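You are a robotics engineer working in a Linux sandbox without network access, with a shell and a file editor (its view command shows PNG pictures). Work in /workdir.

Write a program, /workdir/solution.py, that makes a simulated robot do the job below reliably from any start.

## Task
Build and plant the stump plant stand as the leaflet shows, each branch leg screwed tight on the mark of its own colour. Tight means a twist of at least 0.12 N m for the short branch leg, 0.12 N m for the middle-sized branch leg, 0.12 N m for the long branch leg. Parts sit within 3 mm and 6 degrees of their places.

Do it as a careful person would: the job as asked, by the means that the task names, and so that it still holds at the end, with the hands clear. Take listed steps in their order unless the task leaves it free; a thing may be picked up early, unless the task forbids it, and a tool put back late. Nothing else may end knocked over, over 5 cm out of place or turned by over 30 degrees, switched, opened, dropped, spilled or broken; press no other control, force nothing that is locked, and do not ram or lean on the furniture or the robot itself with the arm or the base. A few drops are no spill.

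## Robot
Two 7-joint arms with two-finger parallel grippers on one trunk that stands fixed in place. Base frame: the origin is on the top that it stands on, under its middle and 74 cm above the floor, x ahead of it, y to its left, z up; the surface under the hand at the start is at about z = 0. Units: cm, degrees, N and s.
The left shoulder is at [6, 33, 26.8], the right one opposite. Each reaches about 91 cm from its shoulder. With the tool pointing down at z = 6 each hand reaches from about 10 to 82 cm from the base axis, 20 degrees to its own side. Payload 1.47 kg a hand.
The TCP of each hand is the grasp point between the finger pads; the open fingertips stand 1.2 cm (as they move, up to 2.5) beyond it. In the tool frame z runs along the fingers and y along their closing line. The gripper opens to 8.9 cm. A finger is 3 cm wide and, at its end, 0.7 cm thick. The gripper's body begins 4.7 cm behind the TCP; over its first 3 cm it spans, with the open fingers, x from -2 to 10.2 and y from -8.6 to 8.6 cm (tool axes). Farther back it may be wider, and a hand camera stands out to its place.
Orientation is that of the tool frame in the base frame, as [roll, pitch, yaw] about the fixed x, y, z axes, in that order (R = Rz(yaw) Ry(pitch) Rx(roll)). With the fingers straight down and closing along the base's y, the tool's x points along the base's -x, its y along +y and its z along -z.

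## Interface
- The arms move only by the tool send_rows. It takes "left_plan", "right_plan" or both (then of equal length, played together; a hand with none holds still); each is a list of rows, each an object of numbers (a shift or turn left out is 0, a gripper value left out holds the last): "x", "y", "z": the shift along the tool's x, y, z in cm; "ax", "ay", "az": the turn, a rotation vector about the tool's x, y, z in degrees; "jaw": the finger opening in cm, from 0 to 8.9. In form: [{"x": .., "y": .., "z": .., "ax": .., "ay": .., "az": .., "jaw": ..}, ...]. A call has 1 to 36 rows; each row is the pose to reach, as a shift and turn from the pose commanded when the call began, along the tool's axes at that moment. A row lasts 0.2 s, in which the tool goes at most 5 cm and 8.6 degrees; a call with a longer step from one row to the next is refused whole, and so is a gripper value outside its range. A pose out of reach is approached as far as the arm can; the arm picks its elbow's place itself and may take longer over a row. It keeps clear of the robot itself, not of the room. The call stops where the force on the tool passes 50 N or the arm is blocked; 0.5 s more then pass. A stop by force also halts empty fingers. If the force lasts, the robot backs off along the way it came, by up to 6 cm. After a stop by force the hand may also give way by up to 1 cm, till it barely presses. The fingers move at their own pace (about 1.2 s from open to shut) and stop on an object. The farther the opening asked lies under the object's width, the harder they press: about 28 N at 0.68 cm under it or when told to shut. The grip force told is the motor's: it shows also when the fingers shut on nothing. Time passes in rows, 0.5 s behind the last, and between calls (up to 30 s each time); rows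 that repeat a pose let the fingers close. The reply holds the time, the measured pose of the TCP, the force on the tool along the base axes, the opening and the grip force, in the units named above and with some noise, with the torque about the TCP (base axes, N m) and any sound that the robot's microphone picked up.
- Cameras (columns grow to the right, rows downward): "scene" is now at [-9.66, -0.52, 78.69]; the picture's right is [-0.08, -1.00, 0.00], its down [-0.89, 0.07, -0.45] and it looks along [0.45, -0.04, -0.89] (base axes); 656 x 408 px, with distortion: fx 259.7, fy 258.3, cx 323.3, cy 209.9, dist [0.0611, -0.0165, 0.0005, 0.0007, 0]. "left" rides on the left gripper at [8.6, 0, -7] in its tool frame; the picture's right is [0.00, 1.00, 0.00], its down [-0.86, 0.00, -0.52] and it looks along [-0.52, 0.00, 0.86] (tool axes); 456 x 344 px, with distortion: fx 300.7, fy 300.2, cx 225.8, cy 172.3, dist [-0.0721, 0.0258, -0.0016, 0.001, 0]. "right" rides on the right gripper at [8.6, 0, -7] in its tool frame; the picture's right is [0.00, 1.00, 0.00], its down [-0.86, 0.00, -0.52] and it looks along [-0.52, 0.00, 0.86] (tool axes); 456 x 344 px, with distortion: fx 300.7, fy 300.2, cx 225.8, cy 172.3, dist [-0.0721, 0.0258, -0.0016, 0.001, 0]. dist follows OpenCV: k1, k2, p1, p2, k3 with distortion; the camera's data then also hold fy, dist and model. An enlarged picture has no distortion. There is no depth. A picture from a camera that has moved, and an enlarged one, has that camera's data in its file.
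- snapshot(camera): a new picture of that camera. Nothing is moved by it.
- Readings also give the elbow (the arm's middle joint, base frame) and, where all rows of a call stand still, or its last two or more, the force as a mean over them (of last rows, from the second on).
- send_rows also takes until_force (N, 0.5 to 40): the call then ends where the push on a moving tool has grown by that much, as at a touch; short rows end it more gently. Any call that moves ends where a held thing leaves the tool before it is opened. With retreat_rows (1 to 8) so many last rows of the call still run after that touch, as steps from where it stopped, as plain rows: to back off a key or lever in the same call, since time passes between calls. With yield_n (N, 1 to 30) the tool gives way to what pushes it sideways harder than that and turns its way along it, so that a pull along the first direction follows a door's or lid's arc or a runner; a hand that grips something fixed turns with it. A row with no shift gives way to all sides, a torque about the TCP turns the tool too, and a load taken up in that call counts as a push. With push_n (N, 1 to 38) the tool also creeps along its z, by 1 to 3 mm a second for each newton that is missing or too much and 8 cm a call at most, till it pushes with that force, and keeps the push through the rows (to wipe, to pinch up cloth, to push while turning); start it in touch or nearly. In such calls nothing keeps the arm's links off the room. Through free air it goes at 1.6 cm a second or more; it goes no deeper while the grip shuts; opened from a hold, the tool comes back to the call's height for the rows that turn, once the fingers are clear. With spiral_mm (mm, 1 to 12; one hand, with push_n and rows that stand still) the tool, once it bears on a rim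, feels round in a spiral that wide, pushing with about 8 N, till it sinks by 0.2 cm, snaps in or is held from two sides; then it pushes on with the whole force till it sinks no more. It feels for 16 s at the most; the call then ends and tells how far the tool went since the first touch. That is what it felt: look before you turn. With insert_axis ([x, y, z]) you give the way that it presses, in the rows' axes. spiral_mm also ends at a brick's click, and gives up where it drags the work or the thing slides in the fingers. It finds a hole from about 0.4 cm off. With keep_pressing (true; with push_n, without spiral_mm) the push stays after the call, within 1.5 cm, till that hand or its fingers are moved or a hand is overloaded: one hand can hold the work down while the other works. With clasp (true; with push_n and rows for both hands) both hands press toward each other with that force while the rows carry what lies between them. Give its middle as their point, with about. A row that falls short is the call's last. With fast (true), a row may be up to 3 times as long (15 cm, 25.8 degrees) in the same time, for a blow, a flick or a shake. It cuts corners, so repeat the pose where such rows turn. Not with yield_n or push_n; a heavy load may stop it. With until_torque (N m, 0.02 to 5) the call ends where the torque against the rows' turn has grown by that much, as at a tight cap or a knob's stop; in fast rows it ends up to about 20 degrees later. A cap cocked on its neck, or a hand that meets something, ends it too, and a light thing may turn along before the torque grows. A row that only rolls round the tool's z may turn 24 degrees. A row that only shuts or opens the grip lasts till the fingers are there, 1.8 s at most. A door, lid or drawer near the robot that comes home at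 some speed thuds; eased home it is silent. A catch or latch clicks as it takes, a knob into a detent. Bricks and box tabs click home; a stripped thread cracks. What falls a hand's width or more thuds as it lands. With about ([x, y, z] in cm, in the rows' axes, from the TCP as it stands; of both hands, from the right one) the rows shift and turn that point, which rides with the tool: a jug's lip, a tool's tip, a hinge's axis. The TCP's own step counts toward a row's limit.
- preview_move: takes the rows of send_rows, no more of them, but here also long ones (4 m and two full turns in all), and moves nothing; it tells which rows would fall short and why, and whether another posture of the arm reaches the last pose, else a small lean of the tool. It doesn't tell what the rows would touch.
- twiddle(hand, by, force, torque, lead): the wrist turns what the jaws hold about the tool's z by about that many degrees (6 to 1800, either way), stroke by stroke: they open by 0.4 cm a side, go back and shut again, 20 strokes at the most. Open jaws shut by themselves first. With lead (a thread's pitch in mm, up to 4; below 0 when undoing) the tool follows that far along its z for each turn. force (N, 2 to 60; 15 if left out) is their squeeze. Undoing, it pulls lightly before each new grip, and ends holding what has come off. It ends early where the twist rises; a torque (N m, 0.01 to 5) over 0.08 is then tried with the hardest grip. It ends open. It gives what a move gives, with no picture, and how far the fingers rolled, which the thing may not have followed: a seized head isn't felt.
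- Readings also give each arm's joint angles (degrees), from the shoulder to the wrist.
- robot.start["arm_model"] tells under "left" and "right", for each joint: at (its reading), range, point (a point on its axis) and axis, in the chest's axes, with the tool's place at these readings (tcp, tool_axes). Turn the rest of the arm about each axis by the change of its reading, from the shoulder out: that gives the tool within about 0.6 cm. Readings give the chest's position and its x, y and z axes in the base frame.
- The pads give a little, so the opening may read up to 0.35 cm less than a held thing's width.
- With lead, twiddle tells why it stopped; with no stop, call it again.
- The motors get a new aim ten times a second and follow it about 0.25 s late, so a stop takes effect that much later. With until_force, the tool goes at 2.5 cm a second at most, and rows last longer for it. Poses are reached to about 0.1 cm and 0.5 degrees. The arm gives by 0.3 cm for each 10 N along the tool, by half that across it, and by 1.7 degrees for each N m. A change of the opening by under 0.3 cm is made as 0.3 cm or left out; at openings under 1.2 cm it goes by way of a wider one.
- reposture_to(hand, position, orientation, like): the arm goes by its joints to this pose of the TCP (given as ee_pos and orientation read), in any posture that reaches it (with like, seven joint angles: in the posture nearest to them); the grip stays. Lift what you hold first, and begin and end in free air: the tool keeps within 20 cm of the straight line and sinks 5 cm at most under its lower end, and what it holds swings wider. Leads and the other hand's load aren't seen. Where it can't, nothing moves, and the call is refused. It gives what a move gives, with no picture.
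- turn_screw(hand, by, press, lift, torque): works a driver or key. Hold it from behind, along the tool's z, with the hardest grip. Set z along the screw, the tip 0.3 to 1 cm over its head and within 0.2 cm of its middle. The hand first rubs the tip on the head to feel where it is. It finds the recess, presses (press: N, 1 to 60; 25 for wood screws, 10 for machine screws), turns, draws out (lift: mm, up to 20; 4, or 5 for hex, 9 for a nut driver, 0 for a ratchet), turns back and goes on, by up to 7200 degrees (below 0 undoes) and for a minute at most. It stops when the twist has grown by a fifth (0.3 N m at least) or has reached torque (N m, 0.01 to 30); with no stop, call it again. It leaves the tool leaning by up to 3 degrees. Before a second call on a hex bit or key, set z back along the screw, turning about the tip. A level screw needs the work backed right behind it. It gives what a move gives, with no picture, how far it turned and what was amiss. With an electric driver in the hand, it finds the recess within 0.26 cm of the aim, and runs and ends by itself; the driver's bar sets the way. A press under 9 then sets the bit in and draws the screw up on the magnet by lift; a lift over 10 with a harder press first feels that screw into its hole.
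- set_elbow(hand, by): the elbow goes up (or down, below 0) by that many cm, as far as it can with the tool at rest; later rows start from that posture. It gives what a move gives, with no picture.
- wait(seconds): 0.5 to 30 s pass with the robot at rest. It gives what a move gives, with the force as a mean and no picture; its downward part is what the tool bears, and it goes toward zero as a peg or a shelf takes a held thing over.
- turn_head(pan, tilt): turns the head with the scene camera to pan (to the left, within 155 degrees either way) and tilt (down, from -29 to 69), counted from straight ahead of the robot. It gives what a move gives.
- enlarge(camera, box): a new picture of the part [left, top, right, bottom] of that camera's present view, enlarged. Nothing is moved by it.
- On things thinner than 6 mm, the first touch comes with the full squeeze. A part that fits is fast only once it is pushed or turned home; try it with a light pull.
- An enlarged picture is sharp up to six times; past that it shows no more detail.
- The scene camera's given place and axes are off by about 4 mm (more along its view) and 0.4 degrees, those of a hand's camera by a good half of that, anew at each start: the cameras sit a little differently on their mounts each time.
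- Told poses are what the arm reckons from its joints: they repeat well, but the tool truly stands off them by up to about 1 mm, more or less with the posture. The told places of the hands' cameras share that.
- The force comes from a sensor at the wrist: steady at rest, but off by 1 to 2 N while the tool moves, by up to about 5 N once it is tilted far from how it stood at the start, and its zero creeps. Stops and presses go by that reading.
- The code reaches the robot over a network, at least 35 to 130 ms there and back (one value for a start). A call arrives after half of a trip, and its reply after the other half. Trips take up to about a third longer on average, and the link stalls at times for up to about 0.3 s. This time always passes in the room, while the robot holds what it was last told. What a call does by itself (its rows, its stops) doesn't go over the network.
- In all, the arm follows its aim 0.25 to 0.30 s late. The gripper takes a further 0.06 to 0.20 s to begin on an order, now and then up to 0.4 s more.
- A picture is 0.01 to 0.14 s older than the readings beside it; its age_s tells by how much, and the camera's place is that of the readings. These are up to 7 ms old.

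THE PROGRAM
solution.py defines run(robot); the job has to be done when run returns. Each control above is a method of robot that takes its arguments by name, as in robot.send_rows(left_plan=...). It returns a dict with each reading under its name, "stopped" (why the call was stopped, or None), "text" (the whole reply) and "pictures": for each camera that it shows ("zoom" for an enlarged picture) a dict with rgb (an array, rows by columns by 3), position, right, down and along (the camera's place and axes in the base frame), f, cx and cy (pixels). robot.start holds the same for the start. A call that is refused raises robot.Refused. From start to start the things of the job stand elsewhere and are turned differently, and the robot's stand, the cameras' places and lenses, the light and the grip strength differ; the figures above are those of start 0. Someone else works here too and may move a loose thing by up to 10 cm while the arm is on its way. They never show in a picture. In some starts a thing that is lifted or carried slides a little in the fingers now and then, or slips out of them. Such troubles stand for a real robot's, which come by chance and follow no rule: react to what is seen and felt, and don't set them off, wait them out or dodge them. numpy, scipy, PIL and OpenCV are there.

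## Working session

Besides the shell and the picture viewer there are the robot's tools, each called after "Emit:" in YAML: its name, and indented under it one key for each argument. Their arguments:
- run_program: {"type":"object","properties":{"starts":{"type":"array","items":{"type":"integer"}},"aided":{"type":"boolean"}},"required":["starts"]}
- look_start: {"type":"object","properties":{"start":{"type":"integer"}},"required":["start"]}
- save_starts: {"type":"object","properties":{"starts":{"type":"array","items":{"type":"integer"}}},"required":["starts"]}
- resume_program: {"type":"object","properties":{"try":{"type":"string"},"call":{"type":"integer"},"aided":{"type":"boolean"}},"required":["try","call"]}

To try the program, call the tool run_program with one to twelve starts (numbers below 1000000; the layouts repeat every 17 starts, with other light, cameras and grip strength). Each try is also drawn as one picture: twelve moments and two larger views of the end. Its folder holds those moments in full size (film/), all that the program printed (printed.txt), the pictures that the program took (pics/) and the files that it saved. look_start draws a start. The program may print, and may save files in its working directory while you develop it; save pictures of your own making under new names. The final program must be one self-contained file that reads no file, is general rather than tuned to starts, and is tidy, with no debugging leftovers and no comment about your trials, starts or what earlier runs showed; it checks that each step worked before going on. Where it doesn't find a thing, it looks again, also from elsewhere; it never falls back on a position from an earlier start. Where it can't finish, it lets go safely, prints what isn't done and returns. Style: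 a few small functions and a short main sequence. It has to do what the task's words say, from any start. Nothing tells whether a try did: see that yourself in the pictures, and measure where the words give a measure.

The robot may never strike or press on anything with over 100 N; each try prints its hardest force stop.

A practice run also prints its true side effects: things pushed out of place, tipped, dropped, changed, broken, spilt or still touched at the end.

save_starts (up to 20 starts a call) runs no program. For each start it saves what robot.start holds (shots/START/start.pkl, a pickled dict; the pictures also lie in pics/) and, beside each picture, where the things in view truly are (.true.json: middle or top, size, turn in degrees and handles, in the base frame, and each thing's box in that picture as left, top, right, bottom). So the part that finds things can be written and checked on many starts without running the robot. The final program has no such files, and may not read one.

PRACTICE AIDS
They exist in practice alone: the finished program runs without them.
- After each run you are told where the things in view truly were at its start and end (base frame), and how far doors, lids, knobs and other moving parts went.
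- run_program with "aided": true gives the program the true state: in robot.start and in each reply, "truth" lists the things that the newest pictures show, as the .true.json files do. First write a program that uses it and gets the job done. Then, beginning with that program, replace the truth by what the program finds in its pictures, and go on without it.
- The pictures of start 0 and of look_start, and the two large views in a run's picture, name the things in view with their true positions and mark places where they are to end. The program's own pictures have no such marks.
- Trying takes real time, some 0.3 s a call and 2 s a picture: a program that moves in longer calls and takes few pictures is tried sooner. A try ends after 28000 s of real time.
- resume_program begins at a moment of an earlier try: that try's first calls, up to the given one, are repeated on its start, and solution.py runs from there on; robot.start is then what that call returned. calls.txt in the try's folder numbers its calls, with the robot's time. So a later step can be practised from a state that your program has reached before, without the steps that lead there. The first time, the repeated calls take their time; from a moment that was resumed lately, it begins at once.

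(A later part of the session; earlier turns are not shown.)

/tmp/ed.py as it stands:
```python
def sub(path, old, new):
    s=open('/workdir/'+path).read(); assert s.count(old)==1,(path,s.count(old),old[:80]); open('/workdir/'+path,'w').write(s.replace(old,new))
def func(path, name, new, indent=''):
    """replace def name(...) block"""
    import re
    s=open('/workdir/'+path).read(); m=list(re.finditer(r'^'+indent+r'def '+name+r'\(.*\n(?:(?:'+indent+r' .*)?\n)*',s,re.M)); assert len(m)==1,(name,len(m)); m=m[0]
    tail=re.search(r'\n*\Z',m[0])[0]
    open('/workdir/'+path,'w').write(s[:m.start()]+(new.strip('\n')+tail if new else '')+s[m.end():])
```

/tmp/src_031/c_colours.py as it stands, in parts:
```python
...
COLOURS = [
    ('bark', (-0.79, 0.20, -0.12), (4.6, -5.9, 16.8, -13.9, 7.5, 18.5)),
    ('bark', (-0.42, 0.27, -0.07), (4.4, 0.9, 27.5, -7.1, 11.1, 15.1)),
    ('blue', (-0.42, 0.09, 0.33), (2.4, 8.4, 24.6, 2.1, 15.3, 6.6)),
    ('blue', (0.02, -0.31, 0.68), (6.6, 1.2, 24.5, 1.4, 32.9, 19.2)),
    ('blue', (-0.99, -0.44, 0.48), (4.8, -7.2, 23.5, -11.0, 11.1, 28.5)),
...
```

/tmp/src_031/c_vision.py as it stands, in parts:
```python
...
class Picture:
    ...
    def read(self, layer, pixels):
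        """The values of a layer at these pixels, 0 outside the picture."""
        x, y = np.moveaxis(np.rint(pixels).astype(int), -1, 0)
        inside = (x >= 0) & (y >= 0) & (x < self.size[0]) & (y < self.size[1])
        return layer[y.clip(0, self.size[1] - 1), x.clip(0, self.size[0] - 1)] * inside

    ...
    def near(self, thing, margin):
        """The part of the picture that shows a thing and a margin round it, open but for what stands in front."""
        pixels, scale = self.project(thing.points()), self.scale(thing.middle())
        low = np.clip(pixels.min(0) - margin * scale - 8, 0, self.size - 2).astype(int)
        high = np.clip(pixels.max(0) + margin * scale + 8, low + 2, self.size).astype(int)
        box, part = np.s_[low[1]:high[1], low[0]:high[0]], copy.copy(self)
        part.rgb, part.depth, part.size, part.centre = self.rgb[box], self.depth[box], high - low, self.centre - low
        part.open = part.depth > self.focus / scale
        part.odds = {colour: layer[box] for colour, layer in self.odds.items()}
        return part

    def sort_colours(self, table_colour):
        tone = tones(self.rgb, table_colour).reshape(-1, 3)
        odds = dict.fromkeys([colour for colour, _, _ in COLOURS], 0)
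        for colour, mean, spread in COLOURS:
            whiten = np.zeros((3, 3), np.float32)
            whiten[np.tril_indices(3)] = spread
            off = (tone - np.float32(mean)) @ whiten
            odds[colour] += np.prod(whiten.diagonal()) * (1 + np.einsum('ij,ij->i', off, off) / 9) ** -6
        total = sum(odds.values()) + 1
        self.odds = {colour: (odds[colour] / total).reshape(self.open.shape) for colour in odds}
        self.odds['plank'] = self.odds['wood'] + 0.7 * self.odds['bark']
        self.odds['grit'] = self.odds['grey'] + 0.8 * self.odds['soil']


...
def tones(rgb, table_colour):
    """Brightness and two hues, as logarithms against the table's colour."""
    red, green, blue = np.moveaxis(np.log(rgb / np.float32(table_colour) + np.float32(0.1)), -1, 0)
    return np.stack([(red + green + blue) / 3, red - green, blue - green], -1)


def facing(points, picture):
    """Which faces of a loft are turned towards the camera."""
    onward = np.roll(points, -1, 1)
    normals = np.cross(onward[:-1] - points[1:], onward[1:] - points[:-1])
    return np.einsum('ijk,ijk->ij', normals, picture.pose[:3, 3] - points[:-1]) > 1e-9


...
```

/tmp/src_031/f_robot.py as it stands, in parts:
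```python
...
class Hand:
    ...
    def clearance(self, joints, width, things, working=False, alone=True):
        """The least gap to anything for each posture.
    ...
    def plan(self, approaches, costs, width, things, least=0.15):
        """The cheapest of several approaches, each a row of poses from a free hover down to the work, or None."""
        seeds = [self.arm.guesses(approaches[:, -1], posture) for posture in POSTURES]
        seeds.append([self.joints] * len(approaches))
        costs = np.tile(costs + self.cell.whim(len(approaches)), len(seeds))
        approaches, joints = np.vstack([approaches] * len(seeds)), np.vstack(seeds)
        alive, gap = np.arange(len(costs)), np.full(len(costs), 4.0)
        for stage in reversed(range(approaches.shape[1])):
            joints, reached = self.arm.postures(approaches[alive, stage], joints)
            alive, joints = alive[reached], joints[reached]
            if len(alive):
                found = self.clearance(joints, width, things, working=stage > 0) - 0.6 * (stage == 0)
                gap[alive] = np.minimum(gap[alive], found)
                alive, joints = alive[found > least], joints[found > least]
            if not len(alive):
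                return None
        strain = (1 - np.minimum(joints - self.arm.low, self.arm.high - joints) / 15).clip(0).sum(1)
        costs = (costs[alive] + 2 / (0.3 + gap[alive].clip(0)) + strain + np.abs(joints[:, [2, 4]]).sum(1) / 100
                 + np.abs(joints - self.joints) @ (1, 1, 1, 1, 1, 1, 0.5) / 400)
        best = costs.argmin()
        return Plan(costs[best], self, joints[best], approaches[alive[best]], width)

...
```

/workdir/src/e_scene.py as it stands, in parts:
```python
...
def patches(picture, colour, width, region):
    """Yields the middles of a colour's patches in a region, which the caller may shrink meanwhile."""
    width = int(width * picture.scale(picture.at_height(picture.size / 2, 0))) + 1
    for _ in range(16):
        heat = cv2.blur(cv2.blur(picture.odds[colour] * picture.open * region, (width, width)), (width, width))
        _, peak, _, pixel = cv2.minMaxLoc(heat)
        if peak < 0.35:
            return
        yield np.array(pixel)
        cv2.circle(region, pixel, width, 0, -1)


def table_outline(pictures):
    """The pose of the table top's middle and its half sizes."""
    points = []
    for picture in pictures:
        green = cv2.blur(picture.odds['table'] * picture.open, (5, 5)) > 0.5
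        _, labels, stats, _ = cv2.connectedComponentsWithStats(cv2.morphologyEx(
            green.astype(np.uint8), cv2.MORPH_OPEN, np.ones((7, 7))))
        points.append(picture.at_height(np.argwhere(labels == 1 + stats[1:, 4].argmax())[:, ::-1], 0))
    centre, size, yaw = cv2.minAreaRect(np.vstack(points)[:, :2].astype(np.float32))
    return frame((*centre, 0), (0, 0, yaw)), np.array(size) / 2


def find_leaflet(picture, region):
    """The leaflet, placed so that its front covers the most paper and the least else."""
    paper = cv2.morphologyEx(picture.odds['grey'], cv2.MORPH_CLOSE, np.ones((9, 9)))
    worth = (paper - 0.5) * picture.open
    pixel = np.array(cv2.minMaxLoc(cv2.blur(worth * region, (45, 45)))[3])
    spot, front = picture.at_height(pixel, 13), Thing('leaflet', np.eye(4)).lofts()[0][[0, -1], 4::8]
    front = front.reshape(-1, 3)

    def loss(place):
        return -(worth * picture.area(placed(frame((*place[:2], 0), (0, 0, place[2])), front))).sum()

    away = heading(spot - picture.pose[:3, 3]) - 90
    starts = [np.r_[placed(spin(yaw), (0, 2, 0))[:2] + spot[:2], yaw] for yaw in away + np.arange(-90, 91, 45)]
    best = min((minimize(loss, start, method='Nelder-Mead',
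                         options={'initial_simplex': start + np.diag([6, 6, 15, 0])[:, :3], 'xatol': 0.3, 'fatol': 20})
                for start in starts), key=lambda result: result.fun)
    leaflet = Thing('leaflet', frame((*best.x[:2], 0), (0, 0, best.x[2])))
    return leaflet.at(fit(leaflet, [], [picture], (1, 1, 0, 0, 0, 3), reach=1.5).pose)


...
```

Emit:
run_program:
  starts: [75,76,77,78,79,80,81,82,83,84,85,86]

```text
start 75: the program ran to its end; ended at 1131 s after 616 calls; force stops 0; side effects: none; picture: runs/032_start75/film.png
truly, at the start (base frame, cm): stump foot middle [27.9, -21.1, 2.9], turned -132.0 degrees; log slice middle [18.0, -5.8, 1.0], turned -25.0 degrees; pot saucer middle [41.3, -48.6, 0.8], turned -2.0 degrees; orange thumb pot middle [67.1, -16.5, 2.1], turned -158.0 degrees; rosette succulent middle [74.9, -22.3, 2.9], turned 1.0 degrees; log slice middle [16.3, 10.0, 1.0], turned 140.0 degrees; pot saucer middle [62.9, -34.1, 0.8], turned -113.0 degrees; blue thumb pot middle [34.5, -39.0, 2.1], turned -30.0 degrees; barrel cactus middle [49.0, -17.0, 3.2], turned 148.0 degrees; log slice middle [8.7, -16.0, 1.0], turned -56.0 degrees; pot saucer middle [44.3, -34.2, 0.8], turned -94.0 degrees; yellow thumb pot middle [56.7, -27.1, 2.1], turned 89.0 degrees; column cactus middle [53.3, -37.8, 4.0], turned -113.0 degrees; short branch leg middle [41.0, -11.1, 1.1], turned 71.0 degrees; middle-sized branch leg middle [36.9, -0.5, 1.1], turned 163.0 degrees; long branch leg middle [23.1, 16.6, 5.9], turned -44.0 degrees
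truly, at the end (base frame, cm): stump foot middle [27.8, -21.2, 2.9], turned -132.0 degrees; log slice middle [24.1, -17.8, 9.0], turned 45.0 degrees; pot saucer middle [32.6, -19.7, 15.6], turned -19.0 degrees; orange thumb pot middle [24.1, -17.8, 12.2], turned -154.0 degrees; rosette succulent middle [24.1, -17.7, 13.6], turned 34.0 degrees; log slice middle [26.7, -26.0, 11.6], turned 167.0 degrees; pot saucer middle [26.8, -26.1, 13.0], turned -111.0 degrees; blue thumb pot middle [26.8, -26.0, 14.8], turned -42.0 degrees; barrel cactus middle [26.8, -26.0, 16.5], turned 150.0 degrees; log slice middle [32.6, -19.7, 14.2], turned -73.0 degrees; pot saucer middle [24.1, -17.8, 10.4], turned 160.0 degrees; yellow thumb pot middle [32.6, -19.6, 17.4], turned 107.0 degrees; column cactus middle [32.6, -19.6, 19.9], turned -80.0 degrees; short branch leg middle [24.1, -17.8, 7.1], turned 91.0 degrees; long branch leg middle [32.6, -19.7, 9.7], turned -86.0 degrees
1130 The stand is built and planted.
real 1810 cpu 102

start 76: the program did not end by itself; ended at 24 s after 23 calls; force stops 0; side effects: none; picture: runs/032_start76/film.png
truly, at the start (base frame, cm): stump foot middle [38.1, 3.7, 2.9], turned -176.0 degrees; log slice middle [58.1, 4.5, 1.0], turned -148.0 degrees; pot saucer middle [4.3, 15.9, 0.8], turned 178.0 degrees; orange thumb pot middle [16.6, 14.6, 2.1], turned 85.0 degrees; rosette succulent middle [39.0, -10.8, 2.9], turned -91.0 degrees; log slice middle [74.7, 1.8, 1.0], turned -70.0 degrees; pot saucer middle [3.7, -18.8, 0.8], turned 96.0 degrees; blue thumb pot middle [18.7, -3.6, 2.1], turned 141.0 degrees; barrel cactus middle [32.4, -12.4, 3.2], turned -68.0 degrees; log slice middle [71.3, -22.5, 1.0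], turned 150.0 degrees; pot saucer middle [11.9, -12.7, 0.8], turned 94.0 degrees; yellow thumb pot middle [10.1, 6.3, 2.1], turned -12.0 degrees; column cactus middle [10.9, -22.4, 4.0], turned -90.0 degrees; short branch leg middle [56.7, -11.9, 1.1], turned 169.0 degrees; middle-sized branch leg middle [21.4, -18.7, 1.1], turned 81.0 degrees; long branch leg middle [61.0, -17.1, 5.9], turned -177.0 degrees
truly, at the end (base frame, cm): stump foot middle [38.1, 3.7, 2.9], turned -176.0 degrees; log slice middle [58.1, 4.5, 1.0], turned -148.0 degrees; pot saucer middle [4.3, 15.9, 0.8], turned 178.0 degrees; orange thumb pot middle [16.6, 14.6, 2.1], turned 85.0 degrees; rosette succulent middle [39.0, -10.8, 2.9], turned -91.0 degrees; log slice middle [74.7, 1.8, 1.0], turned -70.0 degrees; pot saucer middle [3.7, -18.8, 0.8], turned 96.0 degrees; blue thumb pot middle [18.7, -3.6, 2.1], turned 141.0 degrees; barrel cactus middle [32.4, -12.4, 3.2], turned -68.0 degrees; log slice middle [71.3, -22.5, 1.0], turned 150.0 degrees; pot saucer middle [11.9, -12.7, 0.8], turned 94.0 degrees; yellow thumb pot middle [10.1, 6.3, 2.1], turned -12.0 degrees; column cactus middle [10.9, -22.4, 4.0], turned -90.0 degrees; short branch leg middle [56.7, -11.9, 1.1], turned 169.0 degrees; middle-sized branch leg middle [21.4, -18.7, 1.1], turned 81.0 degrees; long branch leg middle [61.0, -17.1, 5.9], turned -177.0 degrees

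start 77: the program ran to its end; ended at 1201 s after 620 calls; force stops 0; side effects: none; picture: runs/032_start77/film.png
truly, at the start (base frame, cm): stump foot middle [35.9, -20.8, 2.9], turned -53.0 degrees; log slice middle [20.0, -14.1, 1.0], turned 47.0 degrees; pot saucer middle [44.5, -37.1, 0.8], turned -53.0 degrees; orange thumb pot middle [55.2, -13.2, 2.1], turned -145.0 degrees; rosette succulent middle [52.5, -33.5, 2.9], turned -11.0 degrees; log slice middle [10.3, -8.5, 1.0], turned 85.0 degrees; pot saucer middle [47.8, -9.0, 0.8], turned 86.0 degrees; blue thumb pot middle [78.6, -24.8, 2.1], turned -22.0 degrees; barrel cactus middle [53.5, -41.9, 3.2], turned 54.0 degrees; log slice middle [39.4, 27.9, 1.0], turned 159.0 degrees; pot saucer middle [68.9, -33.6, 0.8], turned -34.0 degrees; yellow thumb pot middle [57.5, -25.5, 2.1], turned -172.0 degrees; column cactus middle [59.8, -39.1, 4.0], turned -129.0 degrees; short branch leg middle [11.6, 2.2, 1.1], turned -20.0 degrees; middle-sized branch leg middle [17.8, 8.7, 1.1], turned -119.0 degrees; long branch leg middle [33.2, 5.8, 5.9], turned -46.0 degrees
truly, at the end (base frame, cm): stump foot middle [35.8, -20.8, 2.9], turned -52.0 degrees; log slice middle [40.5, -22.6, 11.6], turned 67.0 degrees; pot saucer middle [32.0, -23.9, 10.4], turned 75.0 degrees; orange thumb pot middle [31.9, -23.9, 12.2], turned -107.0 degrees; rosette succulent middle [32.0, -23.8, 13.6], turned 12.0 degrees; log slice middle [35.1, -15.8, 14.2], turned -172.0 degrees; pot saucer middle [40.6, -22.6, 13.0], turned 5.0 degrees; blue thumb pot middle [40.6, -22.6, 14.8], turned -33.0 degrees; barrel cactus middle [40.7, -22.7, 16.5], turned 78.0 degrees; log slice middle [31.9,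 -23.9, 9.0], turned 128.0 degrees; pot saucer middle [35.2, -15.8, 15.6], turned -69.0 degrees; yellow thumb pot middle [35.2, -15.7, 17.4], turned -148.0 degrees; column cactus middle [35.2, -15.8, 19.9], turned -90.0 degrees; middle-sized branch leg middle [40.5, -22.6, 8.4], turned -48.0 degrees; long branch leg middle [35.1, -15.8, 9.7], turned -68.0 degrees
1201 The stand is built and planted.
real 1909 cpu 137

start 78: the program ran to its end; ended at 1230 s after 677 calls; force stops 0; side effects: none; picture: runs/032_start78/film.png
truly, at the start (base frame, cm): stump foot middle [39.5, -7.2, 2.9], turned -93.0 degrees; log slice middle [58.3, 13.5, 1.0], turned -135.0 degrees; pot saucer middle [73.8, -7.8, 0.8], turned -174.0 degrees; orange thumb pot middle [74.3, 30.3, 2.1], turned -19.0 degrees; rosette succulent middle [55.9, 1.9, 2.9], turned -46.0 degrees; log slice middle [7.8, 11.9, 1.0], turned 163.0 degrees; pot saucer middle [67.2, 1.2, 0.8], turned 112.0 degrees; blue thumb pot middle [60.6, -10.2, 2.1], turned 9.0 degrees; barrel cactus middle [80.4, -3.0, 3.2], turned 80.0 degrees; log slice middle [21.0, -16.7, 1.0], turned -100.0 degrees; pot saucer middle [70.3, 9.9, 0.8], turned 70.0 degrees; yellow thumb pot middle [79.3, 4.8, 2.1], turned 109.0 degrees; column cactus middle [68.4, 17.9, 4.0], turned -170.0 degrees; short branch leg middle [17.3, 2.2, 1.1], turned 82.0 degrees; middle-sized branch leg middle [30.0, 15.5, 2.3], turned -23.0 degrees; long branch leg middle [24.4, 17.5, 5.9], turned 4.0 degrees
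truly, at the end (base frame, cm): stump foot middle [39.6, -7.3, 2.9], turned -93.0 degrees; log slice middle [34.6, -7.0, 9.0], turned -94.0 degrees; pot saucer middle [42.4, -3.0, 15.6], turned 124.0 degrees; orange thumb pot middle [34.7, -7.0, 12.2], turned 22.0 degrees; rosette succulent middle [34.7, -7.0, 13.6], turned -34.0 degrees; log slice middle [41.8, -11.7, 11.6], turned 26.0 degrees; pot saucer middle [41.9, -11.7, 13.0], turned 124.0 degrees; blue thumb pot middle [41.9, -11.8, 14.8], turned 37.0 degrees; barrel cactus middle [42.0, -11.9, 16.5], turned 78.0 degrees; log slice middle [42.3, -3.1, 14.2], turned -33.0 degrees; pot saucer middle [34.6, -7.0, 10.4], turned 52.0 degrees; yellow thumb pot middle [42.4, -2.9, 17.4], turned 125.0 degrees; column cactus middle [42.4, -2.9, 19.9], turned 157.0 degrees; middle-sized branch leg middle [41.8, -11.7, 8.4], turned -20.0 degrees; long branch leg middle [42.3, -3.1, 9.7], turned -14.0 degrees
1230 The stand is built and planted.
real 1966 cpu 124

start 79: the program did not end by itself; ended at 20 s after 24 calls; force stops 0; side effects: none; picture: runs/032_start79/film.png
truly, at the start (base frame, cm): stump foot middle [22.4, -18.3, 2.9], turned -84.0 degrees; log slice middle [13.9, -0.9, 1.0], turned 36.0 degrees; pot saucer middle [39.8, -21.7, 0.8], turned -146.0 degrees; orange thumb pot middle [19.2, -34.6, 2.1], turned -117.0 degrees; rosette succulent middle [43.2, -46.8, 2.9], turned 9.0 degrees; log slice middle [22.8, 11.4, 1.0], turned 65.0 degrees; barrel cactus middle [34.3, -49.3, 3.2], turned 48.0 degrees; log slice middle [33.1, 1.1, 1.0], turned -95.0 degrees; yellow thumb pot middle [26.9, -44.1, 2.1], turned -1.0 degrees; column cactus middle [36.1, -34.1, 4.0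], turned 54.0 degrees; short branch leg middle [44.3, -8.5, 1.1], turned 171.0 degrees; middle-sized branch leg middle [38.5, -28.9, 1.1], turned 65.0 degrees; long branch leg middle [42.5, 11.4, 5.9], turned -95.0 degrees; plant stand leaflet middle [58.0, -19.5, 13.3], turned -90.0 degrees; peg strip middle [42.0, 5.4, 1.1], turned -95.0 degrees
truly, at the end (base frame, cm): stump foot middle [22.4, -18.3, 2.9], turned -84.0 degrees; log slice middle [13.9, -0.9, 1.0], turned 36.0 degrees; pot saucer middle [39.8, -21.7, 0.8], turned -146.0 degrees; orange thumb pot middle [19.2, -34.6, 2.1], turned -117.0 degrees; rosette succulent middle [43.2, -46.8, 2.9], turned 9.0 degrees; log slice middle [22.8, 11.4, 1.0], turned 65.0 degrees; pot saucer middle [17.7, -45.1, 0.8], turned 94.0 degrees; barrel cactus middle [34.3, -49.3, 3.2], turned 48.0 degrees; log slice middle [33.1, 1.1, 1.0], turned -95.0 degrees; yellow thumb pot middle [26.9, -44.1, 2.1], turned -1.0 degrees; column cactus middle [36.1, -34.1, 4.0], turned 54.0 degrees; short branch leg middle [44.3, -8.5, 1.1], turned 171.0 degrees; middle-sized branch leg middle [38.5, -28.9, 1.1], turned 65.0 degrees; long branch leg middle [42.5, 11.4, 5.9], turned -95.0 degrees

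start 80: the program ran to its end; ended at 1370 s after 748 calls; force stops 0; side effects: none; picture: runs/032_start80/film.png
truly, at the start (base frame, cm): stump foot middle [43.8, 4.7, 2.9], turned 90.0 degrees; log slice middle [30.6, -12.3, 1.0], turned 93.0 degrees; pot saucer middle [75.4, -21.1, 0.8], turned -56.0 degrees; orange thumb pot middle [82.6, 7.5, 2.1], turned -173.0 degrees; rosette succulent middle [56.5, 11.1, 2.9], turned 6.0 degrees; log slice middle [18.9, -8.5, 1.0], turned -126.0 degrees; pot saucer middle [72.2, 24.3, 0.8], turned -114.0 degrees; blue thumb pot middle [73.1, -1.2, 2.1], turned 32.0 degrees; barrel cactus middle [69.2, 7.1, 3.2], turned -4.0 degrees; log slice middle [7.1, 20.3, 1.0], turned -103.0 degrees; pot saucer middle [55.1, -18.7, 0.8], turned -135.0 degrees; yellow thumb pot middle [68.4, 14.0, 2.1], turned -85.0 degrees; column cactus middle [52.0, -10.8, 4.0], turned 33.0 degrees; short branch leg middle [45.7, 19.4, 1.1], turned 114.0 degrees; middle-sized branch leg middle [9.7, 12.6, 1.1], turned 148.0 degrees; long branch leg middle [18.3, 17.1, 5.9], turned -18.0 degrees
truly, at the end (base frame, cm): stump foot middle [43.3, 4.6, 2.9], turned 92.0 degrees; log slice middle [48.3, 4.8, 9.0], turned 90.0 degrees; pot saucer middle [40.9, 0.1, 15.6], turned -44.0 degrees; orange thumb pot middle [48.3, 4.9, 12.2], turned -140.0 degrees; rosette succulent middle [48.3, 4.8, 13.6], turned -6.0 degrees; log slice middle [40.6, 8.9, 11.6], turned -148.0 degrees; pot saucer middle [48.4, 4.8, 10.4], turned 155.0 degrees; blue thumb pot middle [40.6, 9.0, 14.8], turned 11.0 degrees; barrel cactus middle [40.7, 8.9, 16.5], turned -17.0 degrees; log slice middle [40.9, 0.2, 14.2], turned -33.0 degrees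; pot saucer middle [40.6, 8.9, 13.0], turned -178.0 degrees; yellow thumb pot middle [41.0, 0.1, 17.4], turned -113.0 degrees; column cactus middle [41.0, 0.1, 19.9], turned 35.0 degrees; short branch leg middle [48.3, 4.8, 7.1], turned -29.0 degrees; middle-sized branch leg middle [40.6, 8.9, 8.4], turned -13.0 degrees; long branch leg middle [40.9, 0.2, 9.7], turned -38.0 degrees
964 Setback: the fingers missed the saucer.
1369 The stand is built and planted.
real 2173 cpu 159

start 81: the program ran to its end; ended at 1132 s after 738 calls; force stops 0; side effects: none; picture: runs/032_start81/film.png
truly, at the start (base frame, cm): stump foot middle [42.2, -7.9, 2.9], turned 20.0 degrees; log slice middle [10.3, 8.9, 1.0], turned -172.0 degrees; pot saucer middle [63.1, -17.7, 0.8], turned -9.0 degrees; orange thumb pot middle [84.9, -1.5, 2.1], turned -22.0 degrees; rosette succulent middle [77.8, -4.6, 2.9], turned 172.0 degrees; log slice middle [9.0, -11.8, 1.0], turned -24.0 degrees; pot saucer middle [61.3, -9.9, 0.8], turned -176.0 degrees; blue thumb pot middle [44.6, 17.5, 2.1], turned -98.0 degrees; barrel cactus middle [63.1, 12.4, 3.2], turned 9.0 degrees; log slice middle [21.0, 3.6, 1.0], turned -10.0 degrees; pot saucer middle [73.8, 26.9, 0.8], turned 118.0 degrees; yellow thumb pot middle [69.5, -0.8, 2.1], turned -57.0 degrees; column cactus middle [58.7, 1.2, 4.0], turned -106.0 degrees; short branch leg middle [39.3, 10.7, 1.1], turned -81.0 degrees; middle-sized branch leg middle [22.8, -4.5, 1.1], turned 26.0 degrees; long branch leg middle [19.6, 16.6, 5.9], turned -4.0 degrees
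truly, at the end (base frame, cm): stump foot middle [42.1, -7.8, 2.9], turned 19.0 degrees; log slice middle [45.4, -4.1, 11.6], turned 139.0 degrees; pot saucer middle [43.8, -12.6, 10.4], turned 71.0 degrees; orange thumb pot middle [44.0, -12.6, 12.2], turned 12.0 degrees; rosette succulent middle [43.9, -12.5, 13.6], turned -139.0 degrees; log slice middle [37.2, -6.8, 14.2], turned 79.0 degrees; pot saucer middle [37.3, -6.8, 15.6], turned 112.0 degrees; blue thumb pot middle [45.6, -4.0, 14.8], turned -78.0 degrees; barrel cactus middle [45.6, -4.0, 16.5], turned -17.0 degrees; log slice middle [43.7, -12.6, 9.0], turned 18.0 degrees; pot saucer middle [45.5, -4.1, 13.0], turned -24.0 degrees; yellow thumb pot middle [37.5, -6.7, 17.4], turned -38.0 degrees; column cactus middle [37.4, -6.7, 19.9], turned -129.0 degrees; short branch leg middle [43.7, -12.6, 7.1], turned 116.0 degrees; long branch leg middle [37.2, -6.8, 9.7], turned -58.0 degrees
909 Setback: the rosette slipped out of the fingers.
1132 The stand is built and planted.
real 1841 cpu 155

start 82: the program ran to its end; ended at 1373 s after 694 calls; force stops 0; side effects: none; picture: runs/032_start82/film.png
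truly, at the start (base frame, cm): stump foot middle [32.4, -22.6, 2.9], turned 56.0 degrees; log slice middle [28.5, -3.8, 1.0], turned 38.0 degrees; pot saucer middle [41.7, -35.9, 0.8], turned 104.0 degrees; orange thumb pot middle [69.3, -34.4, 2.1], turned 5.0 degrees; rosette succulent middle [50.5, -44.6, 2.9], turned -3.0 degrees; log slice middle [10.8, -16.8, 1.0], turned 77.0 degrees; pot saucer middle [75.4, -13.3, 0.8], turned 22.0 degrees; blue thumb pot middle [52.8, -28.2, 2.1], turned -51.0 degrees; barrel cactus middle [56.6, -21.1, 3.2], turned 25.0 degrees; log slice middle [23.3, 11.1, 1.0], turned 141.0 degrees; pot saucer middle [64.2, -41.1, 0.8], turned -163.0 degrees; yellow thumb pot middle [51.6, -13.3, 2.1], turned 153.0 degrees; column cactus middle [40.8, -2.2, 4.0], turned 111.0 degrees; short branch leg middle [34.4, 20.0, 1.1], turned -141.0 degrees; middle-sized branch leg middle [16.8, 3.0, 1.1], turned 58.0 degrees; long branch leg middle [31.0, 14.2, 5.9], turned -45.0 degrees
truly, at the end (base frame, cm): stump foot middle [32.3, -22.4, 2.9], turned 58.0 degrees; log slice middle [32.5, -17.4, 11.6], turned -5.0 degrees; pot saucer middle [36.6, -25.0, 10.4], turned 178.0 degrees; orange thumb pot middle [36.6, -24.9, 12.2], turned 49.0 degrees; rosette succulent middle [36.6, -24.9, 13.6], turned 25.0 degrees; log slice middle [36.6, -25.0, 9.0], turned 58.0 degrees; pot saucer middle [28.0, -24.8, 15.6], turned 125.0 degrees; blue thumb pot middle [32.5, -17.4, 14.8], turned -52.0 degrees; barrel cactus middle [32.5, -17.3, 16.5], turned 38.0 degrees; log slice middle [27.9, -24.7, 14.2], turned 117.0 degrees; pot saucer middle [32.5, -17.3, 13.0], turned -16.0 degrees; yellow thumb pot middle [27.9, -24.8, 17.4], turned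 152.0 degrees; column cactus middle [27.9, -24.7, 19.9], turned 80.0 degrees; short branch leg middle [36.5, -25.0, 7.1], turned -65.0 degrees; long branch leg middle [27.9, -24.7, 9.7], turned -62.0 degrees
1372 The stand is built and planted.
real 2160 cpu 176

start 83: the program ran to its end; ended at 1474 s after 777 calls; force stops 0; side effects: none; picture: runs/032_start83/film.png
truly, at the start (base frame, cm): stump foot middle [26.9, -33.5, 2.9], turned -129.0 degrees; log slice middle [46.8, -28.9, 1.0], turned -85.0 degrees; pot saucer middle [47.4, -39.1, 0.8], turned -45.0 degrees; orange thumb pot middle [27.2, -58.5, 2.1], turned -151.0 degrees; rosette succulent middle [41.0, -52.6, 2.9], turned -26.0 degrees; log slice middle [6.0, -19.7, 1.0], turned -148.0 degrees; pot saucer middle [11.2, -52.8, 0.8], turned 124.0 degrees; blue thumb pot middle [50.7, -62.6, 2.1], turned 52.0 degrees; barrel cactus middle [14.9, -61.2, 3.2], turned -103.0 degrees; log slice middle [35.9, -8.8, 1.0], turned 35.0 degrees; pot saucer middle [38.7, -60.1, 0.8], turned 106.0 degrees; yellow thumb pot middle [52.9, -72.9, 2.1], turned 132.0 degrees; column cactus middle [42.2, -72.1, 4.0], turned -137.0 degrees; short branch leg middle [26.2, -8.0, 1.1], turned -166.0 degrees; middle-sized branch leg middle [44.6, 0.6, 1.1], turned -167.0 degrees; long branch leg middle [47.0, -6.9, 5.9], turned -90.0 degrees
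truly, at the end (base frame, cm): stump foot middle [27.0, -33.6, 2.9], turned -130.0 degrees; log slice middle [23.1, -30.4, 9.0], turned -130.0 degrees; pot saucer middle [23.0, -30.4, 10.4], turned 52.0 degrees; orange thumb pot middle [23.0, -30.3, 12.2], turned -71.0 degrees; rosette succulent middle [22.9, -30.2, 13.6], turned 9.0 degrees; log slice middle [31.7, -31.8, 14.2], turned 110.0 degrees; pot saucer middle [31.7, -31.9, 15.6], turned -111.0 degrees; blue thumb pot middle [26.1, -38.5, 14.8], turned 43.0 degrees; barrel cactus middle [26.2, -38.5, 16.5], turned -53.0 degrees; log slice middle [26.1, -38.5, 11.6], turned -11.0 degrees; pot saucer middle [26.1, -38.5, 13.0], turned 172.0 degrees; yellow thumb pot middle [31.7, -31.8, 17.4], turned 137.0 degrees; column cactus middle [31.7, -31.8, 19.9], turned -87.0 degrees; middle-sized branch leg middle [26.1, -38.5, 8.4], turned -59.0 degrees; long branch leg middle [31.6, -31.8, 9.7], turned -144.0 degrees
183 Setback: the fingers missed the short leg.
1474 The stand is built and planted.
real 2335 cpu 239

start 84: the program ran to its end; ended at 1530 s after 800 calls; force stops 0; side effects: none; picture: runs/032_start84/film.png
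truly, at the start (base frame, cm): stump foot middle [28.0, -29.6, 2.9], turned -51.0 degrees; log slice middle [10.1, -21.6, 1.0], turned -82.0 degrees; pot saucer middle [48.5, -17.6, 0.8], turned 30.0 degrees; orange thumb pot middle [62.5, -40.5, 2.1], turned -166.0 degrees; rosette succulent middle [48.5, -31.0, 2.9], turned 84.0 degrees; log slice middle [7.2, -8.7, 1.0], turned 50.0 degrees; pot saucer middle [70.5, -34.4, 0.8], turned -178.0 degrees; blue thumb pot middle [67.7, -23.9, 2.1], turned 110.0 degrees; log slice middle [36.5, -11.9, 1.0], turned -68.0 degrees; pot saucer middle [42.5, -52.2, 0.8], turned 93.0 degrees; yellow thumb pot middle [41.9, -21.8, 2.1], turned 126.0 degrees; column cactus middle [41.9, -41.1, 4.0], turned -8.0 degrees; short branch leg middle [20.6, 12.0, 1.1], turned 112.0 degrees; middle-sized branch leg middle [10.3, 7.8, 1.1], turned 103.0 degrees; long branch leg middle [16.3, 1.4, 5.9], turned -24.0 degrees; plant stand leaflet middle [52.6, -0.3, 13.3], turned -46.0 degrees
truly, at the end (base frame, cm): stump foot middle [27.9, -29.6, 2.9], turned -51.0 degrees; log slice middle [27.2, -24.7, 14.2], turned -172.0 degrees; pot saucer middle [32.6, -31.4, 13.0], turned 54.0 degrees; orange thumb pot middle [24.1, -32.9, 12.2], turned 69.0 degrees; rosette succulent middle [24.0, -32.9, 13.6], turned 78.0 degrees; log slice middle [32.6, -31.4, 11.6], turned 68.0 degrees; pot saucer middle [27.2, -24.8, 15.6], turned -49.0 degrees; blue thumb pot middle [32.6, -31.4, 14.8], turned 102.0 degrees; barrel cactus middle [32.6, -31.4, 16.5], turned -94.0 degrees; log slice middle [24.1, -32.8, 9.0], turned 130.0 degrees; pot saucer middle [24.1, -32.9, 10.4], turned -4.0 degrees; yellow thumb pot middle [27.1, -24.8, 17.4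], turned 135.0 degrees; column cactus middle [27.1, -24.8, 19.9], turned 33.0 degrees; long branch leg middle [27.2, -24.7, 9.7], turned 1.0 degrees
1282 Setback: the fingers missed the blue pot.
1530 The stand is built and planted.
real 2402 cpu 213

start 85: the program did not end by itself; ended at 21 s after 23 calls; force stops 0; side effects: none; picture: runs/032_start85/film.png
truly, at the start (base frame, cm): stump foot middle [30.9, -17.6, 2.9], turned 38.0 degrees; log slice middle [13.6, 9.3, 1.0], turned 37.0 degrees; pot saucer middle [42.2, -27.9, 0.8], turned -34.0 degrees; orange thumb pot middle [65.6, -31.0, 2.1], turned 32.0 degrees; log slice middle [6.8, -10.2, 1.0], turned 103.0 degrees; pot saucer middle [50.2, -36.5, 0.8], turned -17.0 degrees; blue thumb pot middle [53.6, -28.2, 2.1], turned -59.0 degrees; barrel cactus middle [41.9, -44.9, 3.2], turned -132.0 degrees; log slice middle [21.5, -2.3, 1.0], turned 143.0 degrees; pot saucer middle [69.4, -16.0, 0.8], turned -72.0 degrees; yellow thumb pot middle [61.6, -39.6, 2.1], turned 119.0 degrees; column cactus middle [50.7, -46.3, 4.0], turned 58.0 degrees; short branch leg middle [24.6, 2.6, 1.1], turned -139.0 degrees; middle-sized branch leg middle [21.8, 14.7, 1.1], turned -20.0 degrees; long branch leg middle [25.7, 9.7, 5.9], turned -39.0 degrees; plant stand leaflet middle [52.5, 6.3, 13.3], turned -43.0 degrees
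truly, at the end (base frame, cm): stump foot middle [30.9, -17.6, 2.9], turned 38.0 degrees; log slice middle [13.6, 9.3, 1.0], turned 37.0 degrees; pot saucer middle [42.2, -27.9, 0.8], turned -34.0 degrees; orange thumb pot middle [65.6, -31.0, 2.1], turned 32.0 degrees; rosette succulent middle [28.8, -39.9, 2.9], turned -162.0 degrees; log slice middle [6.8, -10.2, 1.0], turned 103.0 degrees; pot saucer middle [50.2, -36.5, 0.8], turned -17.0 degrees; blue thumb pot middle [53.6, -28.2, 2.1], turned -59.0 degrees; barrel cactus middle [41.9, -44.9, 3.2], turned -132.0 degrees; log slice middle [21.5, -2.3, 1.0], turned 143.0 degrees; pot saucer middle [69.4, -16.0, 0.8], turned -72.0 degrees; yellow thumb pot middle [61.6, -39.6, 2.1], turned 119.0 degrees; column cactus middle [50.7, -46.3, 4.0], turned 58.0 degrees; short branch leg middle [24.6, 2.6, 1.1], turned -139.0 degrees; middle-sized branch leg middle [21.8, 14.7, 1.1], turned -20.0 degrees; long branch leg middle [25.7, 9.7, 5.9], turned -39.0 degrees

start 86: the program ran to its end; ended at 1229 s after 705 calls; force stops 0; side effects: none; picture: runs/032_start86/film.png
truly, at the start (base frame, cm): stump foot middle [35.4, -17.3, 2.9], turned -22.0 degrees; log slice middle [27.9, 2.8, 1.0], turned -10.0 degrees; pot saucer middle [46.7, -1.2, 0.8], turned 66.0 degrees; orange thumb pot middle [56.5, -31.3, 2.1], turned -128.0 degrees; rosette succulent middle [54.5, -24.0, 2.9], turned 57.0 degrees; log slice middle [8.3, -19.6, 1.0], turned 111.0 degrees; pot saucer middle [65.0, -23.4, 0.8], turned 174.0 degrees; blue thumb pot middle [53.8, -52.3, 2.1], turned -86.0 degrees; barrel cactus middle [48.1, -32.5, 3.2], turned 165.0 degrees; log slice middle [15.8, 13.1, 1.0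], turned 69.0 degrees; pot saucer middle [76.5, -31.9, 0.8], turned -138.0 degrees; yellow thumb pot middle [66.4, -38.2, 2.1], turned -78.0 degrees; column cactus middle [57.8, -15.3, 4.0], turned -28.0 degrees; short branch leg middle [40.3, 3.6, 2.3], turned -143.0 degrees; middle-sized branch leg middle [37.7, 16.0, 1.1], turned -152.0 degrees; long branch leg middle [31.0, 14.2, 5.9], turned -45.0 degrees
truly, at the end (base frame, cm): stump foot middle [35.2, -17.4, 2.9], turned -22.0 degrees; log slice middle [33.3, -22.0, 9.0], turned -22.0 degrees; pot saucer middle [33.3, -22.0, 10.4], turned 142.0 degrees; orange thumb pot middle [33.3, -22.0, 12.2], turned -14.0 degrees; rosette succulent middle [33.3, -22.1, 13.6], turned 66.0 degrees; log slice middle [32.1, -13.4, 14.2], turned 36.0 degrees; pot saucer middle [40.1, -16.6, 13.0], turned -162.0 degrees; blue thumb pot middle [40.1, -16.6, 14.8], turned -2.0 degrees; barrel cactus middle [40.1, -16.6, 16.5], turned -172.0 degrees; log slice middle [40.2, -16.7, 11.6], turned -81.0 degrees; pot saucer middle [32.1, -13.5, 15.6], turned -175.0 degrees; yellow thumb pot middle [32.0, -13.5, 17.4], turned -39.0 degrees; column cactus middle [31.9, -13.5, 19.9], turned -18.0 degrees; short branch leg middle [33.3, -22.0, 7.1], turned 31.0 degrees; middle-sized branch leg middle [40.2, -16.7, 8.4], turned -102.0 degrees; long branch leg middle [32.1, -13.4, 9.7], turned -148.0 degrees
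555 Setback: the long leg did not find its seat.
573 Setback: the long leg did not find its seat.
589 Setback: the long leg did not find its seat.
1228 The stand is built and planted.
real 1999 cpu 143
```

```bash
cd /workdir; for s in 76 79 85; do echo "=== $s"; ls -la runs/032_start$s | head -20; cat runs/032_start$s/printed.txt | tail -20; cat runs/032_start$s/log.txt | cut -c1-200 | tail; tail -4 runs/032_start$s/calls.txt | cut -c1-200; done; free -m; df -h /workdir /tmp | cat; cat /sys/fs/cgroup/memory.max /sys/fs/cgroup/memory.peak /sys/fs/cgroup/memory.events 2>/dev/null
```

```text
=== 76
total 3632
drwxr-xr-x   4 agent agent    4096 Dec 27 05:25 .
drwxr-xr-x 133 agent agent    4096 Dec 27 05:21 ..
-rw-r--r--   1 agent agent     432 Jan  1  1970 calls.txt
drwxr-xr-x   2 agent agent    4096 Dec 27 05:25 film
-rw-r--r--   1 agent agent  907921 Jan  1  1970 film.png
-rw-r--r--   1 agent agent     327 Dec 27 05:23 log.txt
-rw-r--r--   1 agent agent 2678222 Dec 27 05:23 looks.pkl
drwxr-xr-x   2 agent agent    4096 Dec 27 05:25 pics
-rw-r--r--   1 agent agent       0 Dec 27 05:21 printed.txt
-rw-r--r--   1 agent agent  106195 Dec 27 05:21 solution.py
   2.3 route left 0 vias [30.0, -3.0, 0.0, 31.0, 0.0, 5.0, -141.0]
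   6.6 route right 0 vias [30.0, -3.0, 0.0, 31.0, 0.0, 5.0, -142.0]
  12.1 look 0 scene call 8
  14.9 look 1 scene call 10
  17.0 look 2 scene call 12
  18.6  look 3 scene call 14
  18.6  follow_leaflet -> [38.41, -32.61, -179.16]
  18.6  look 4 scene call 23
20 23.4 s enlarge
21 23.5 s enlarge
22 23.6 s enlarge
23 23.8 s enlarge
=== 79
total 3992
drwxr-xr-x   4 agent agent    4096 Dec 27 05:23 .
drwxr-xr-x 133 agent agent    4096 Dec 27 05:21 ..
-rw-r--r--   1 agent agent     450 Jan  1  1970 calls.txt
drwxr-xr-x   2 agent agent    4096 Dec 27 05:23 film
-rw-r--r--   1 agent agent 1041294 Jan  1  1970 film.png
-rw-r--r--   1 agent agent     495 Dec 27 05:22 log.txt
-rw-r--r--   1 agent agent 2908772 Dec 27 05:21 looks.pkl
drwxr-xr-x   2 agent agent    4096 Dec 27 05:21 pics
-rw-r--r--   1 agent agent       0 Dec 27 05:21 printed.txt
-rw-r--r--   1 agent agent  106195 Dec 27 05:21 solution.py
  15.3 look 1 scene call 10
  17.3 look 2 scene call 12
  18.8  look 3 scene call 14
  18.8  follow_leaflet -> [58.45, -19.57, -90.57]
  18.8  look 4 scene call 24
  18.8  admit stump 0.77 [23,-18] 
  18.8  admit slice 0.80 [14,-1] 
  18.8  admit slice 0.80 [23,11] 
  18.8  admit slice 0.77 [33,1] 
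  18.8  admit strip 0.59 [42,5] 
21 19.8 s enlarge
22 19.9 s enlarge
23 19.9 s enlarge
24 20.0 s enlarge
=== 85
total 3812
drwxr-xr-x   4 agent agent    4096 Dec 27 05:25 .
drwxr-xr-x 133 agent agent    4096 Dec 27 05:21 ..
-rw-r--r--   1 agent agent     432 Jan  1  1970 calls.txt
drwxr-xr-x   2 agent agent    4096 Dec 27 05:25 film
-rw-r--r--   1 agent agent 1082778 Jan  1  1970 film.png
-rw-r--r--   1 agent agent     458 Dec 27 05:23 log.txt
-rw-r--r--   1 agent agent 2683656 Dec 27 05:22 looks.pkl
drwxr-xr-x   2 agent agent    4096 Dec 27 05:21 pics
-rw-r--r--   1 agent agent       0 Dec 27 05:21 printed.txt
-rw-r--r--   1 agent agent  106195 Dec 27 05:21 solution.py
  13.0 look 0 scene call 8
  15.7 look 1 scene call 10
  17.8 look 2 scene call 12
  19.3  look 3 scene call 14
  19.3  follow_leaflet -> [51.92, 5.59, -42.15]
  19.3  look 4 scene call 23
  19.3  admit stump 0.81 [30,-18] 
  19.3  admit slice 0.77 [13,9] 
  19.3  admit slice 0.83 [21,-3] 
  19.3  admit strip 0.68 [30,5] 
20 20.3 s enlarge
21 20.4 s enlarge
22 20.5 s enlarge
23 20.6 s enlarge
               total        used        free      shared  buff/cache   available
Mem:            3984         371        3416          13         442        3613
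Swap:              0           0           0
Filesystem      Size  Used Avail Use% Mounted on
/dev/vda        252G  7.9G   74G  10% /
/dev/vda        252G  7.9G   74G  10% /
```

```bash
cd /workdir; cat src/a_head.py | head -40; cut -c1-160 src/c_colours.py | head -32
```

```text
"""Builds and plants the stump plant stand.

Lengths are in cm and angles in degrees; a pose is a 4x4 matrix in the base frame.
"""
import contextlib
import copy
import functools
import itertools
from collections import namedtuple

import cv2
import numpy as np
from scipy.optimize import minimize
from scipy.spatial.transform import Rotation

inv = np.linalg.inv
norm = np.linalg.norm


class Setback(Exception):
    """A step did not work and has to be taken again."""


class Changed(Setback):
    """A harmless setback after which the scene is still known."""


# ---------------------------------------------------------------- poses

def frame(position=(0, 0, 0), turn=(0, 0, 0)):
    """The pose with this position and rotation vector."""
    pose = np.eye(4)
    pose[:3, :3] = Rotation.from_rotvec(turn, degrees=True).as_matrix()
    pose[:3, 3] = position
    return pose


def frame_of_axes(position, axes):
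    """The pose with this position and these x, y and z axes."""
    return frame(position, Rotation.from_matrix(np.transpose(axes)).as_rotvec(degrees=True))

# The mean tone of each colour, in one or more shades, and the factors that whiten its spread.
COLOURS = [
    ('bark', (-0.79, 0.20, -0.12), (4.6, -5.9, 16.8, -13.9, 7.5, 18.5)),
    ('bark', (-0.42, 0.27, -0.07), (4.4, 0.9, 27.5, -7.1, 11.1, 15.1)),
    ('blue', (-0.42, 0.09, 0.33), (2.4, 8.4, 24.6, 2.1, 15.3, 6.6)),
    ('blue', (0.02, -0.31, 0.68), (6.6, 1.2, 24.5, 1.4, 32.9, 19.2)),
    ('blue', (-0.99, -0.44, 0.48), (4.8, -7.2, 23.5, -11.0, 11.1, 28.5)),
    ('blue', (-0.39, -0.19, 0.26), (4.4, -14.1, 21.2, -13.3, 9.7, 8.2)),
    ('green', (-0.36, -0.21, -0.41), (4.8, 13.9, 20.6, -12.6, -5.3, 8.4)),
    ('grey', (-0.22, 0.10, 0.06), (4.0, 15.7, 40.1, -21.1, 8.7, 27.6)),
    ('grey', (-0.14, 0.08, 0.05), (4.2, 11.8, 25.4, -20.7, -4.2, 25.0)),
    ('grey', (0.49, 0.06, 0.12), (6.3, 8.2, 41.6, -15.3, 16.0, 33.7)),
    ('purple', (-0.27, 0.15, 0.29), (3.8, 17.7, 26.0, -3.4, -11.3, 15.4)),
    ('purple', (-0.75, 0.12, 0.17), (4.6, 15.0, 26.0, -10.0, -13.0, 14.0)),
    ('red', (-0.16, 0.93, 0.00), (5.7, 1.7, 8.6, -7.6, 2.2, 15.3)),
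    ('red', (-0.70, 0.63, -0.17), (4.3, 6.1, 23.7, -5.8, 15.4, 15.1)),
    ('red', (-0.32, 0.45, -0.12), (5.1, -10.7, 9.8, -21.1, 2.1, 15.7)),
    ('soil', (-1.29, 0.09, -0.10), (5.3, 0.3, 20.2, -11.7, 0.8, 17.6)),
    ('soil', (-0.64, 0.18, 0.04), (5.5, 10.0, 26.0, -19.0, -6.0, 21.0)),
    ('table', (0.13, -0.03, 0.02), (5.4, 0.3, 37.1, -17.8, 7.7, 37.0)),
    ('table', (0.11, 0.04, 0.00), (5.9, 1.4, 55.4, -14.5, 4.9, 42.6)),
    ('table', (-0.40, -0.03, 0.00), (5.8, -7.4, 38.2, -10.3, 5.9, 40.6)),
    ('teal', (-0.42, -0.31, 0.02), (5.3, -2.3, 9.5, -26.7, 2.3, 19.4)),
    ('wood', (-0.15, 0.31, -0.24), (4.4, -7.5, 32.2, 1.9, 11.3, 23.7)),
    ('wood', (0.18, 0.27, -0.21), (5.7, 18.7, 32.6, 0.9, 15.4, 15.2)),
    ('yellow', (0.16, 0.20, -0.84), (5.3, 14.9, 34.9, -1.3, 1.3, 5.8)),
    ('yellow', (-0.73, 0.31, -1.00), (4.3, 5.7, 28.9, -1.2, 3.0, 3.5)),
    ('yellow', (-0.24, 0.19, -0.49), (2.9, -9.9, 23.1, -3.7, 5.9, 4.4)),
]
```

```bash
cd /workdir; cat > /tmp/e2.py <<'EOF'
exec(open('/tmp/ed.py').read())
V='src/c_vision.py'; E='src/e_scene.py'; R='src/f_robot.py'
func(V,'sort_colours','''    def sort_colours(self, table_colour):
        """Work out the odds, strip by strip and in half precision so that large pictures take little memory."""
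        self.odds = defaultdict(lambda: np.zeros(self.open.shape, np.float16))
        for top in range(0, len(self.rgb), 32):
            for colour, odds in colour_odds(self.rgb[top:top + 32], table_colour).items():
                self.odds[colour][top:top + 32] = odds
''','    ')
sub(V,"part.odds = {colour: layer[box] for colour, layer in self.odds.items()}","part.odds = {colour: np.float32(layer[box]) for colour, layer in self.odds.items()}")
sub(V,'''def facing(points, picture):''','''def colour_odds(rgb, table_colour):
    """For each colour, the odds that a pixel is of it."""
    tone, odds = tones(rgb, table_colour).reshape(-1, 3), defaultdict(int)
    for colour, mean, spread in COLOURS:
        whiten = np.zeros((3, 3), np.float32)
        whiten[np.tril_indices(3)] = spread
        off = (tone - np.float32(mean)) @ whiten
        odds[colour] += np.prod(whiten.diagonal()) * (1 + np.einsum('ij,ij->i', off, off) / 9) ** -6
    total = sum(odds.values()) + 1
    odds = {colour: (odds[colour] / total).reshape(rgb.shape[:2]) for colour in odds}
    return dict(odds, plank=odds['wood'] + 0.7 * odds['bark'], grit=odds['grey'] + 0.8 * odds['soil'])


def facing(points, picture):''')
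sub('src/a_head.py',"from collections import namedtuple","from collections import defaultdict, namedtuple")
sub(E,'''    for _ in range(16):
        heat = cv2.blur(cv2.blur(picture.odds[colour] * picture.open * region, (width, width)), (width, width))
''','''    odds = np.float32(picture.odds[colour]) * picture.open
    for _ in range(16):
        heat = cv2.blur(cv2.blur(odds * region, (width, width)), (width, width))
''')
sub(E,"cv2.blur(picture.odds['table'] * picture.open, (5, 5))","cv2.blur(np.float32(picture.odds['table']) * picture.open, (5, 5))")
sub(E,"cv2.morphologyEx(picture.odds['grey'], cv2.MORPH_CLOSE","cv2.morphologyEx(np.float32(picture.odds['grey']), cv2.MORPH_CLOSE")
sub(R,'''                found = self.clearance(joints, width, things, working=stage > 0) - 0.6 * (stage == 0)
''','''                found = np.hstack([self.clearance(some, width, things, working=stage > 0)
                                   for some in np.array_split(joints, len(joints) // 150 + 1)]) - 0.6 * (stage == 0)
''')
EOF
python3 /tmp/e2.py; grep -n "\.odds" src/*.py | cut -c1-150; awk 'length>120{print FILENAME": "FNR}' src/*.py; python3 /tmp/mem.py
```

```text
src/c_vision.py:14:        self.odds = None
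src/c_vision.py:67:        part.odds = {colour: np.float32(layer[box]) for colour, layer in self.odds.items()}
src/c_vision.py:72:        self.odds = defaultdict(lambda: np.zeros(self.open.shape, np.float16))
src/c_vision.py:75:                self.odds[colour][top:top + 32] = odds
src/c_vision.py:145:    if not set(colours[np.unique(bands)[1:]]) & set(picture.odds):
src/c_vision.py:153:    for colour in sorted(set(colours[np.unique(bands)[1:]]) & set(picture.odds)):
src/c_vision.py:159:        agree = agree + weight * (picture.read(picture.odds[colour], spots) * free).mean(1)
src/c_vision.py:163:            spilt = picture.read(picture.odds[colour], spots) * picture.read(picture.open, spots)
src/c_vision.py:212:    for colour in set(colours.flat) & set(picture.odds):
src/c_vision.py:213:        odds = np.pad(across(picture.odds[colour]), ((0, 0), (4, 4)), 'edge')
src/e_scene.py:76:    odds = np.float32(picture.odds[colour]) * picture.open
src/e_scene.py:90:        green = cv2.blur(np.float32(picture.odds['table']) * picture.open, (5, 5)) > 0.5
src/e_scene.py:100:    paper = cv2.morphologyEx(np.float32(picture.odds['grey']), cv2.MORPH_CLOSE, np.ones((9, 9)))
src/e_scene.py:203:            elif (part.odds['table'][draw([thing], part)[0] > 0].mean() > 0.55
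bare {'VmRSS': 12, 'VmHWM': 12, 'RssAnon': 4}
imports {'VmRSS': 95, 'VmHWM': 95, 'RssAnon': 46}
loaded {'VmRSS': 97, 'VmHWM': 97, 'RssAnon': 48}
2 [656 412] develop [11, 14] {'VmRSS': 116, 'VmHWM': 116, 'RssAnon': 62} 0.31 {'float16'}
4 [1968 1236] develop [106, 125] {'VmRSS': 225, 'VmHWM': 225, 'RssAnon': 171} 2.08 {'float16'}
take_in [106, 146] {'VmRSS': 264, 'VmHWM': 264, 'RssAnon': 208} 24.9 13
[('slice', 0.822, [14.15, -0.89, 1.0]), ('slice', 0.799, [23.08, 11.37, 1.0]), ('slice', 0.771, [33.36, 1.05, 1.0]), ('strip', 0.621, [42.29, 5.3, 0.6]), ('orange pot', 0.812, [19.32, -34.59, 2.05]), ('yellow pot', 0.882, [26.94, -44.06, 2.05]), ('rosette', 0.66, [43.27, -46.82, 2.9]), ('barrel cactus', 0.714, [34.37, -49.36, 3.2]), ('column cactus', 0.615, [36.22, -34.16, 4.0]), ('middle leg', 0.809, [38.57, -28.89, 1.15]), ('long leg', 0.636, [42.86, 11.28, 5.85]), ('short leg', 0.703, [44.55, -8.59, 1.15]), ('saucer', 0.828, [40.02, -21.81, 0.8])]
relay [99, 130] {'VmRSS': 257, 'VmHWM': 263, 'RssAnon': 201} 7.1
shove [100, 130] {'VmRSS': 257, 'VmHWM': 263, 'RssAnon': 201} 1.3
view [99, 111] {'VmRSS': 257, 'VmHWM': 263, 'RssAnon': 201} 0.1
```

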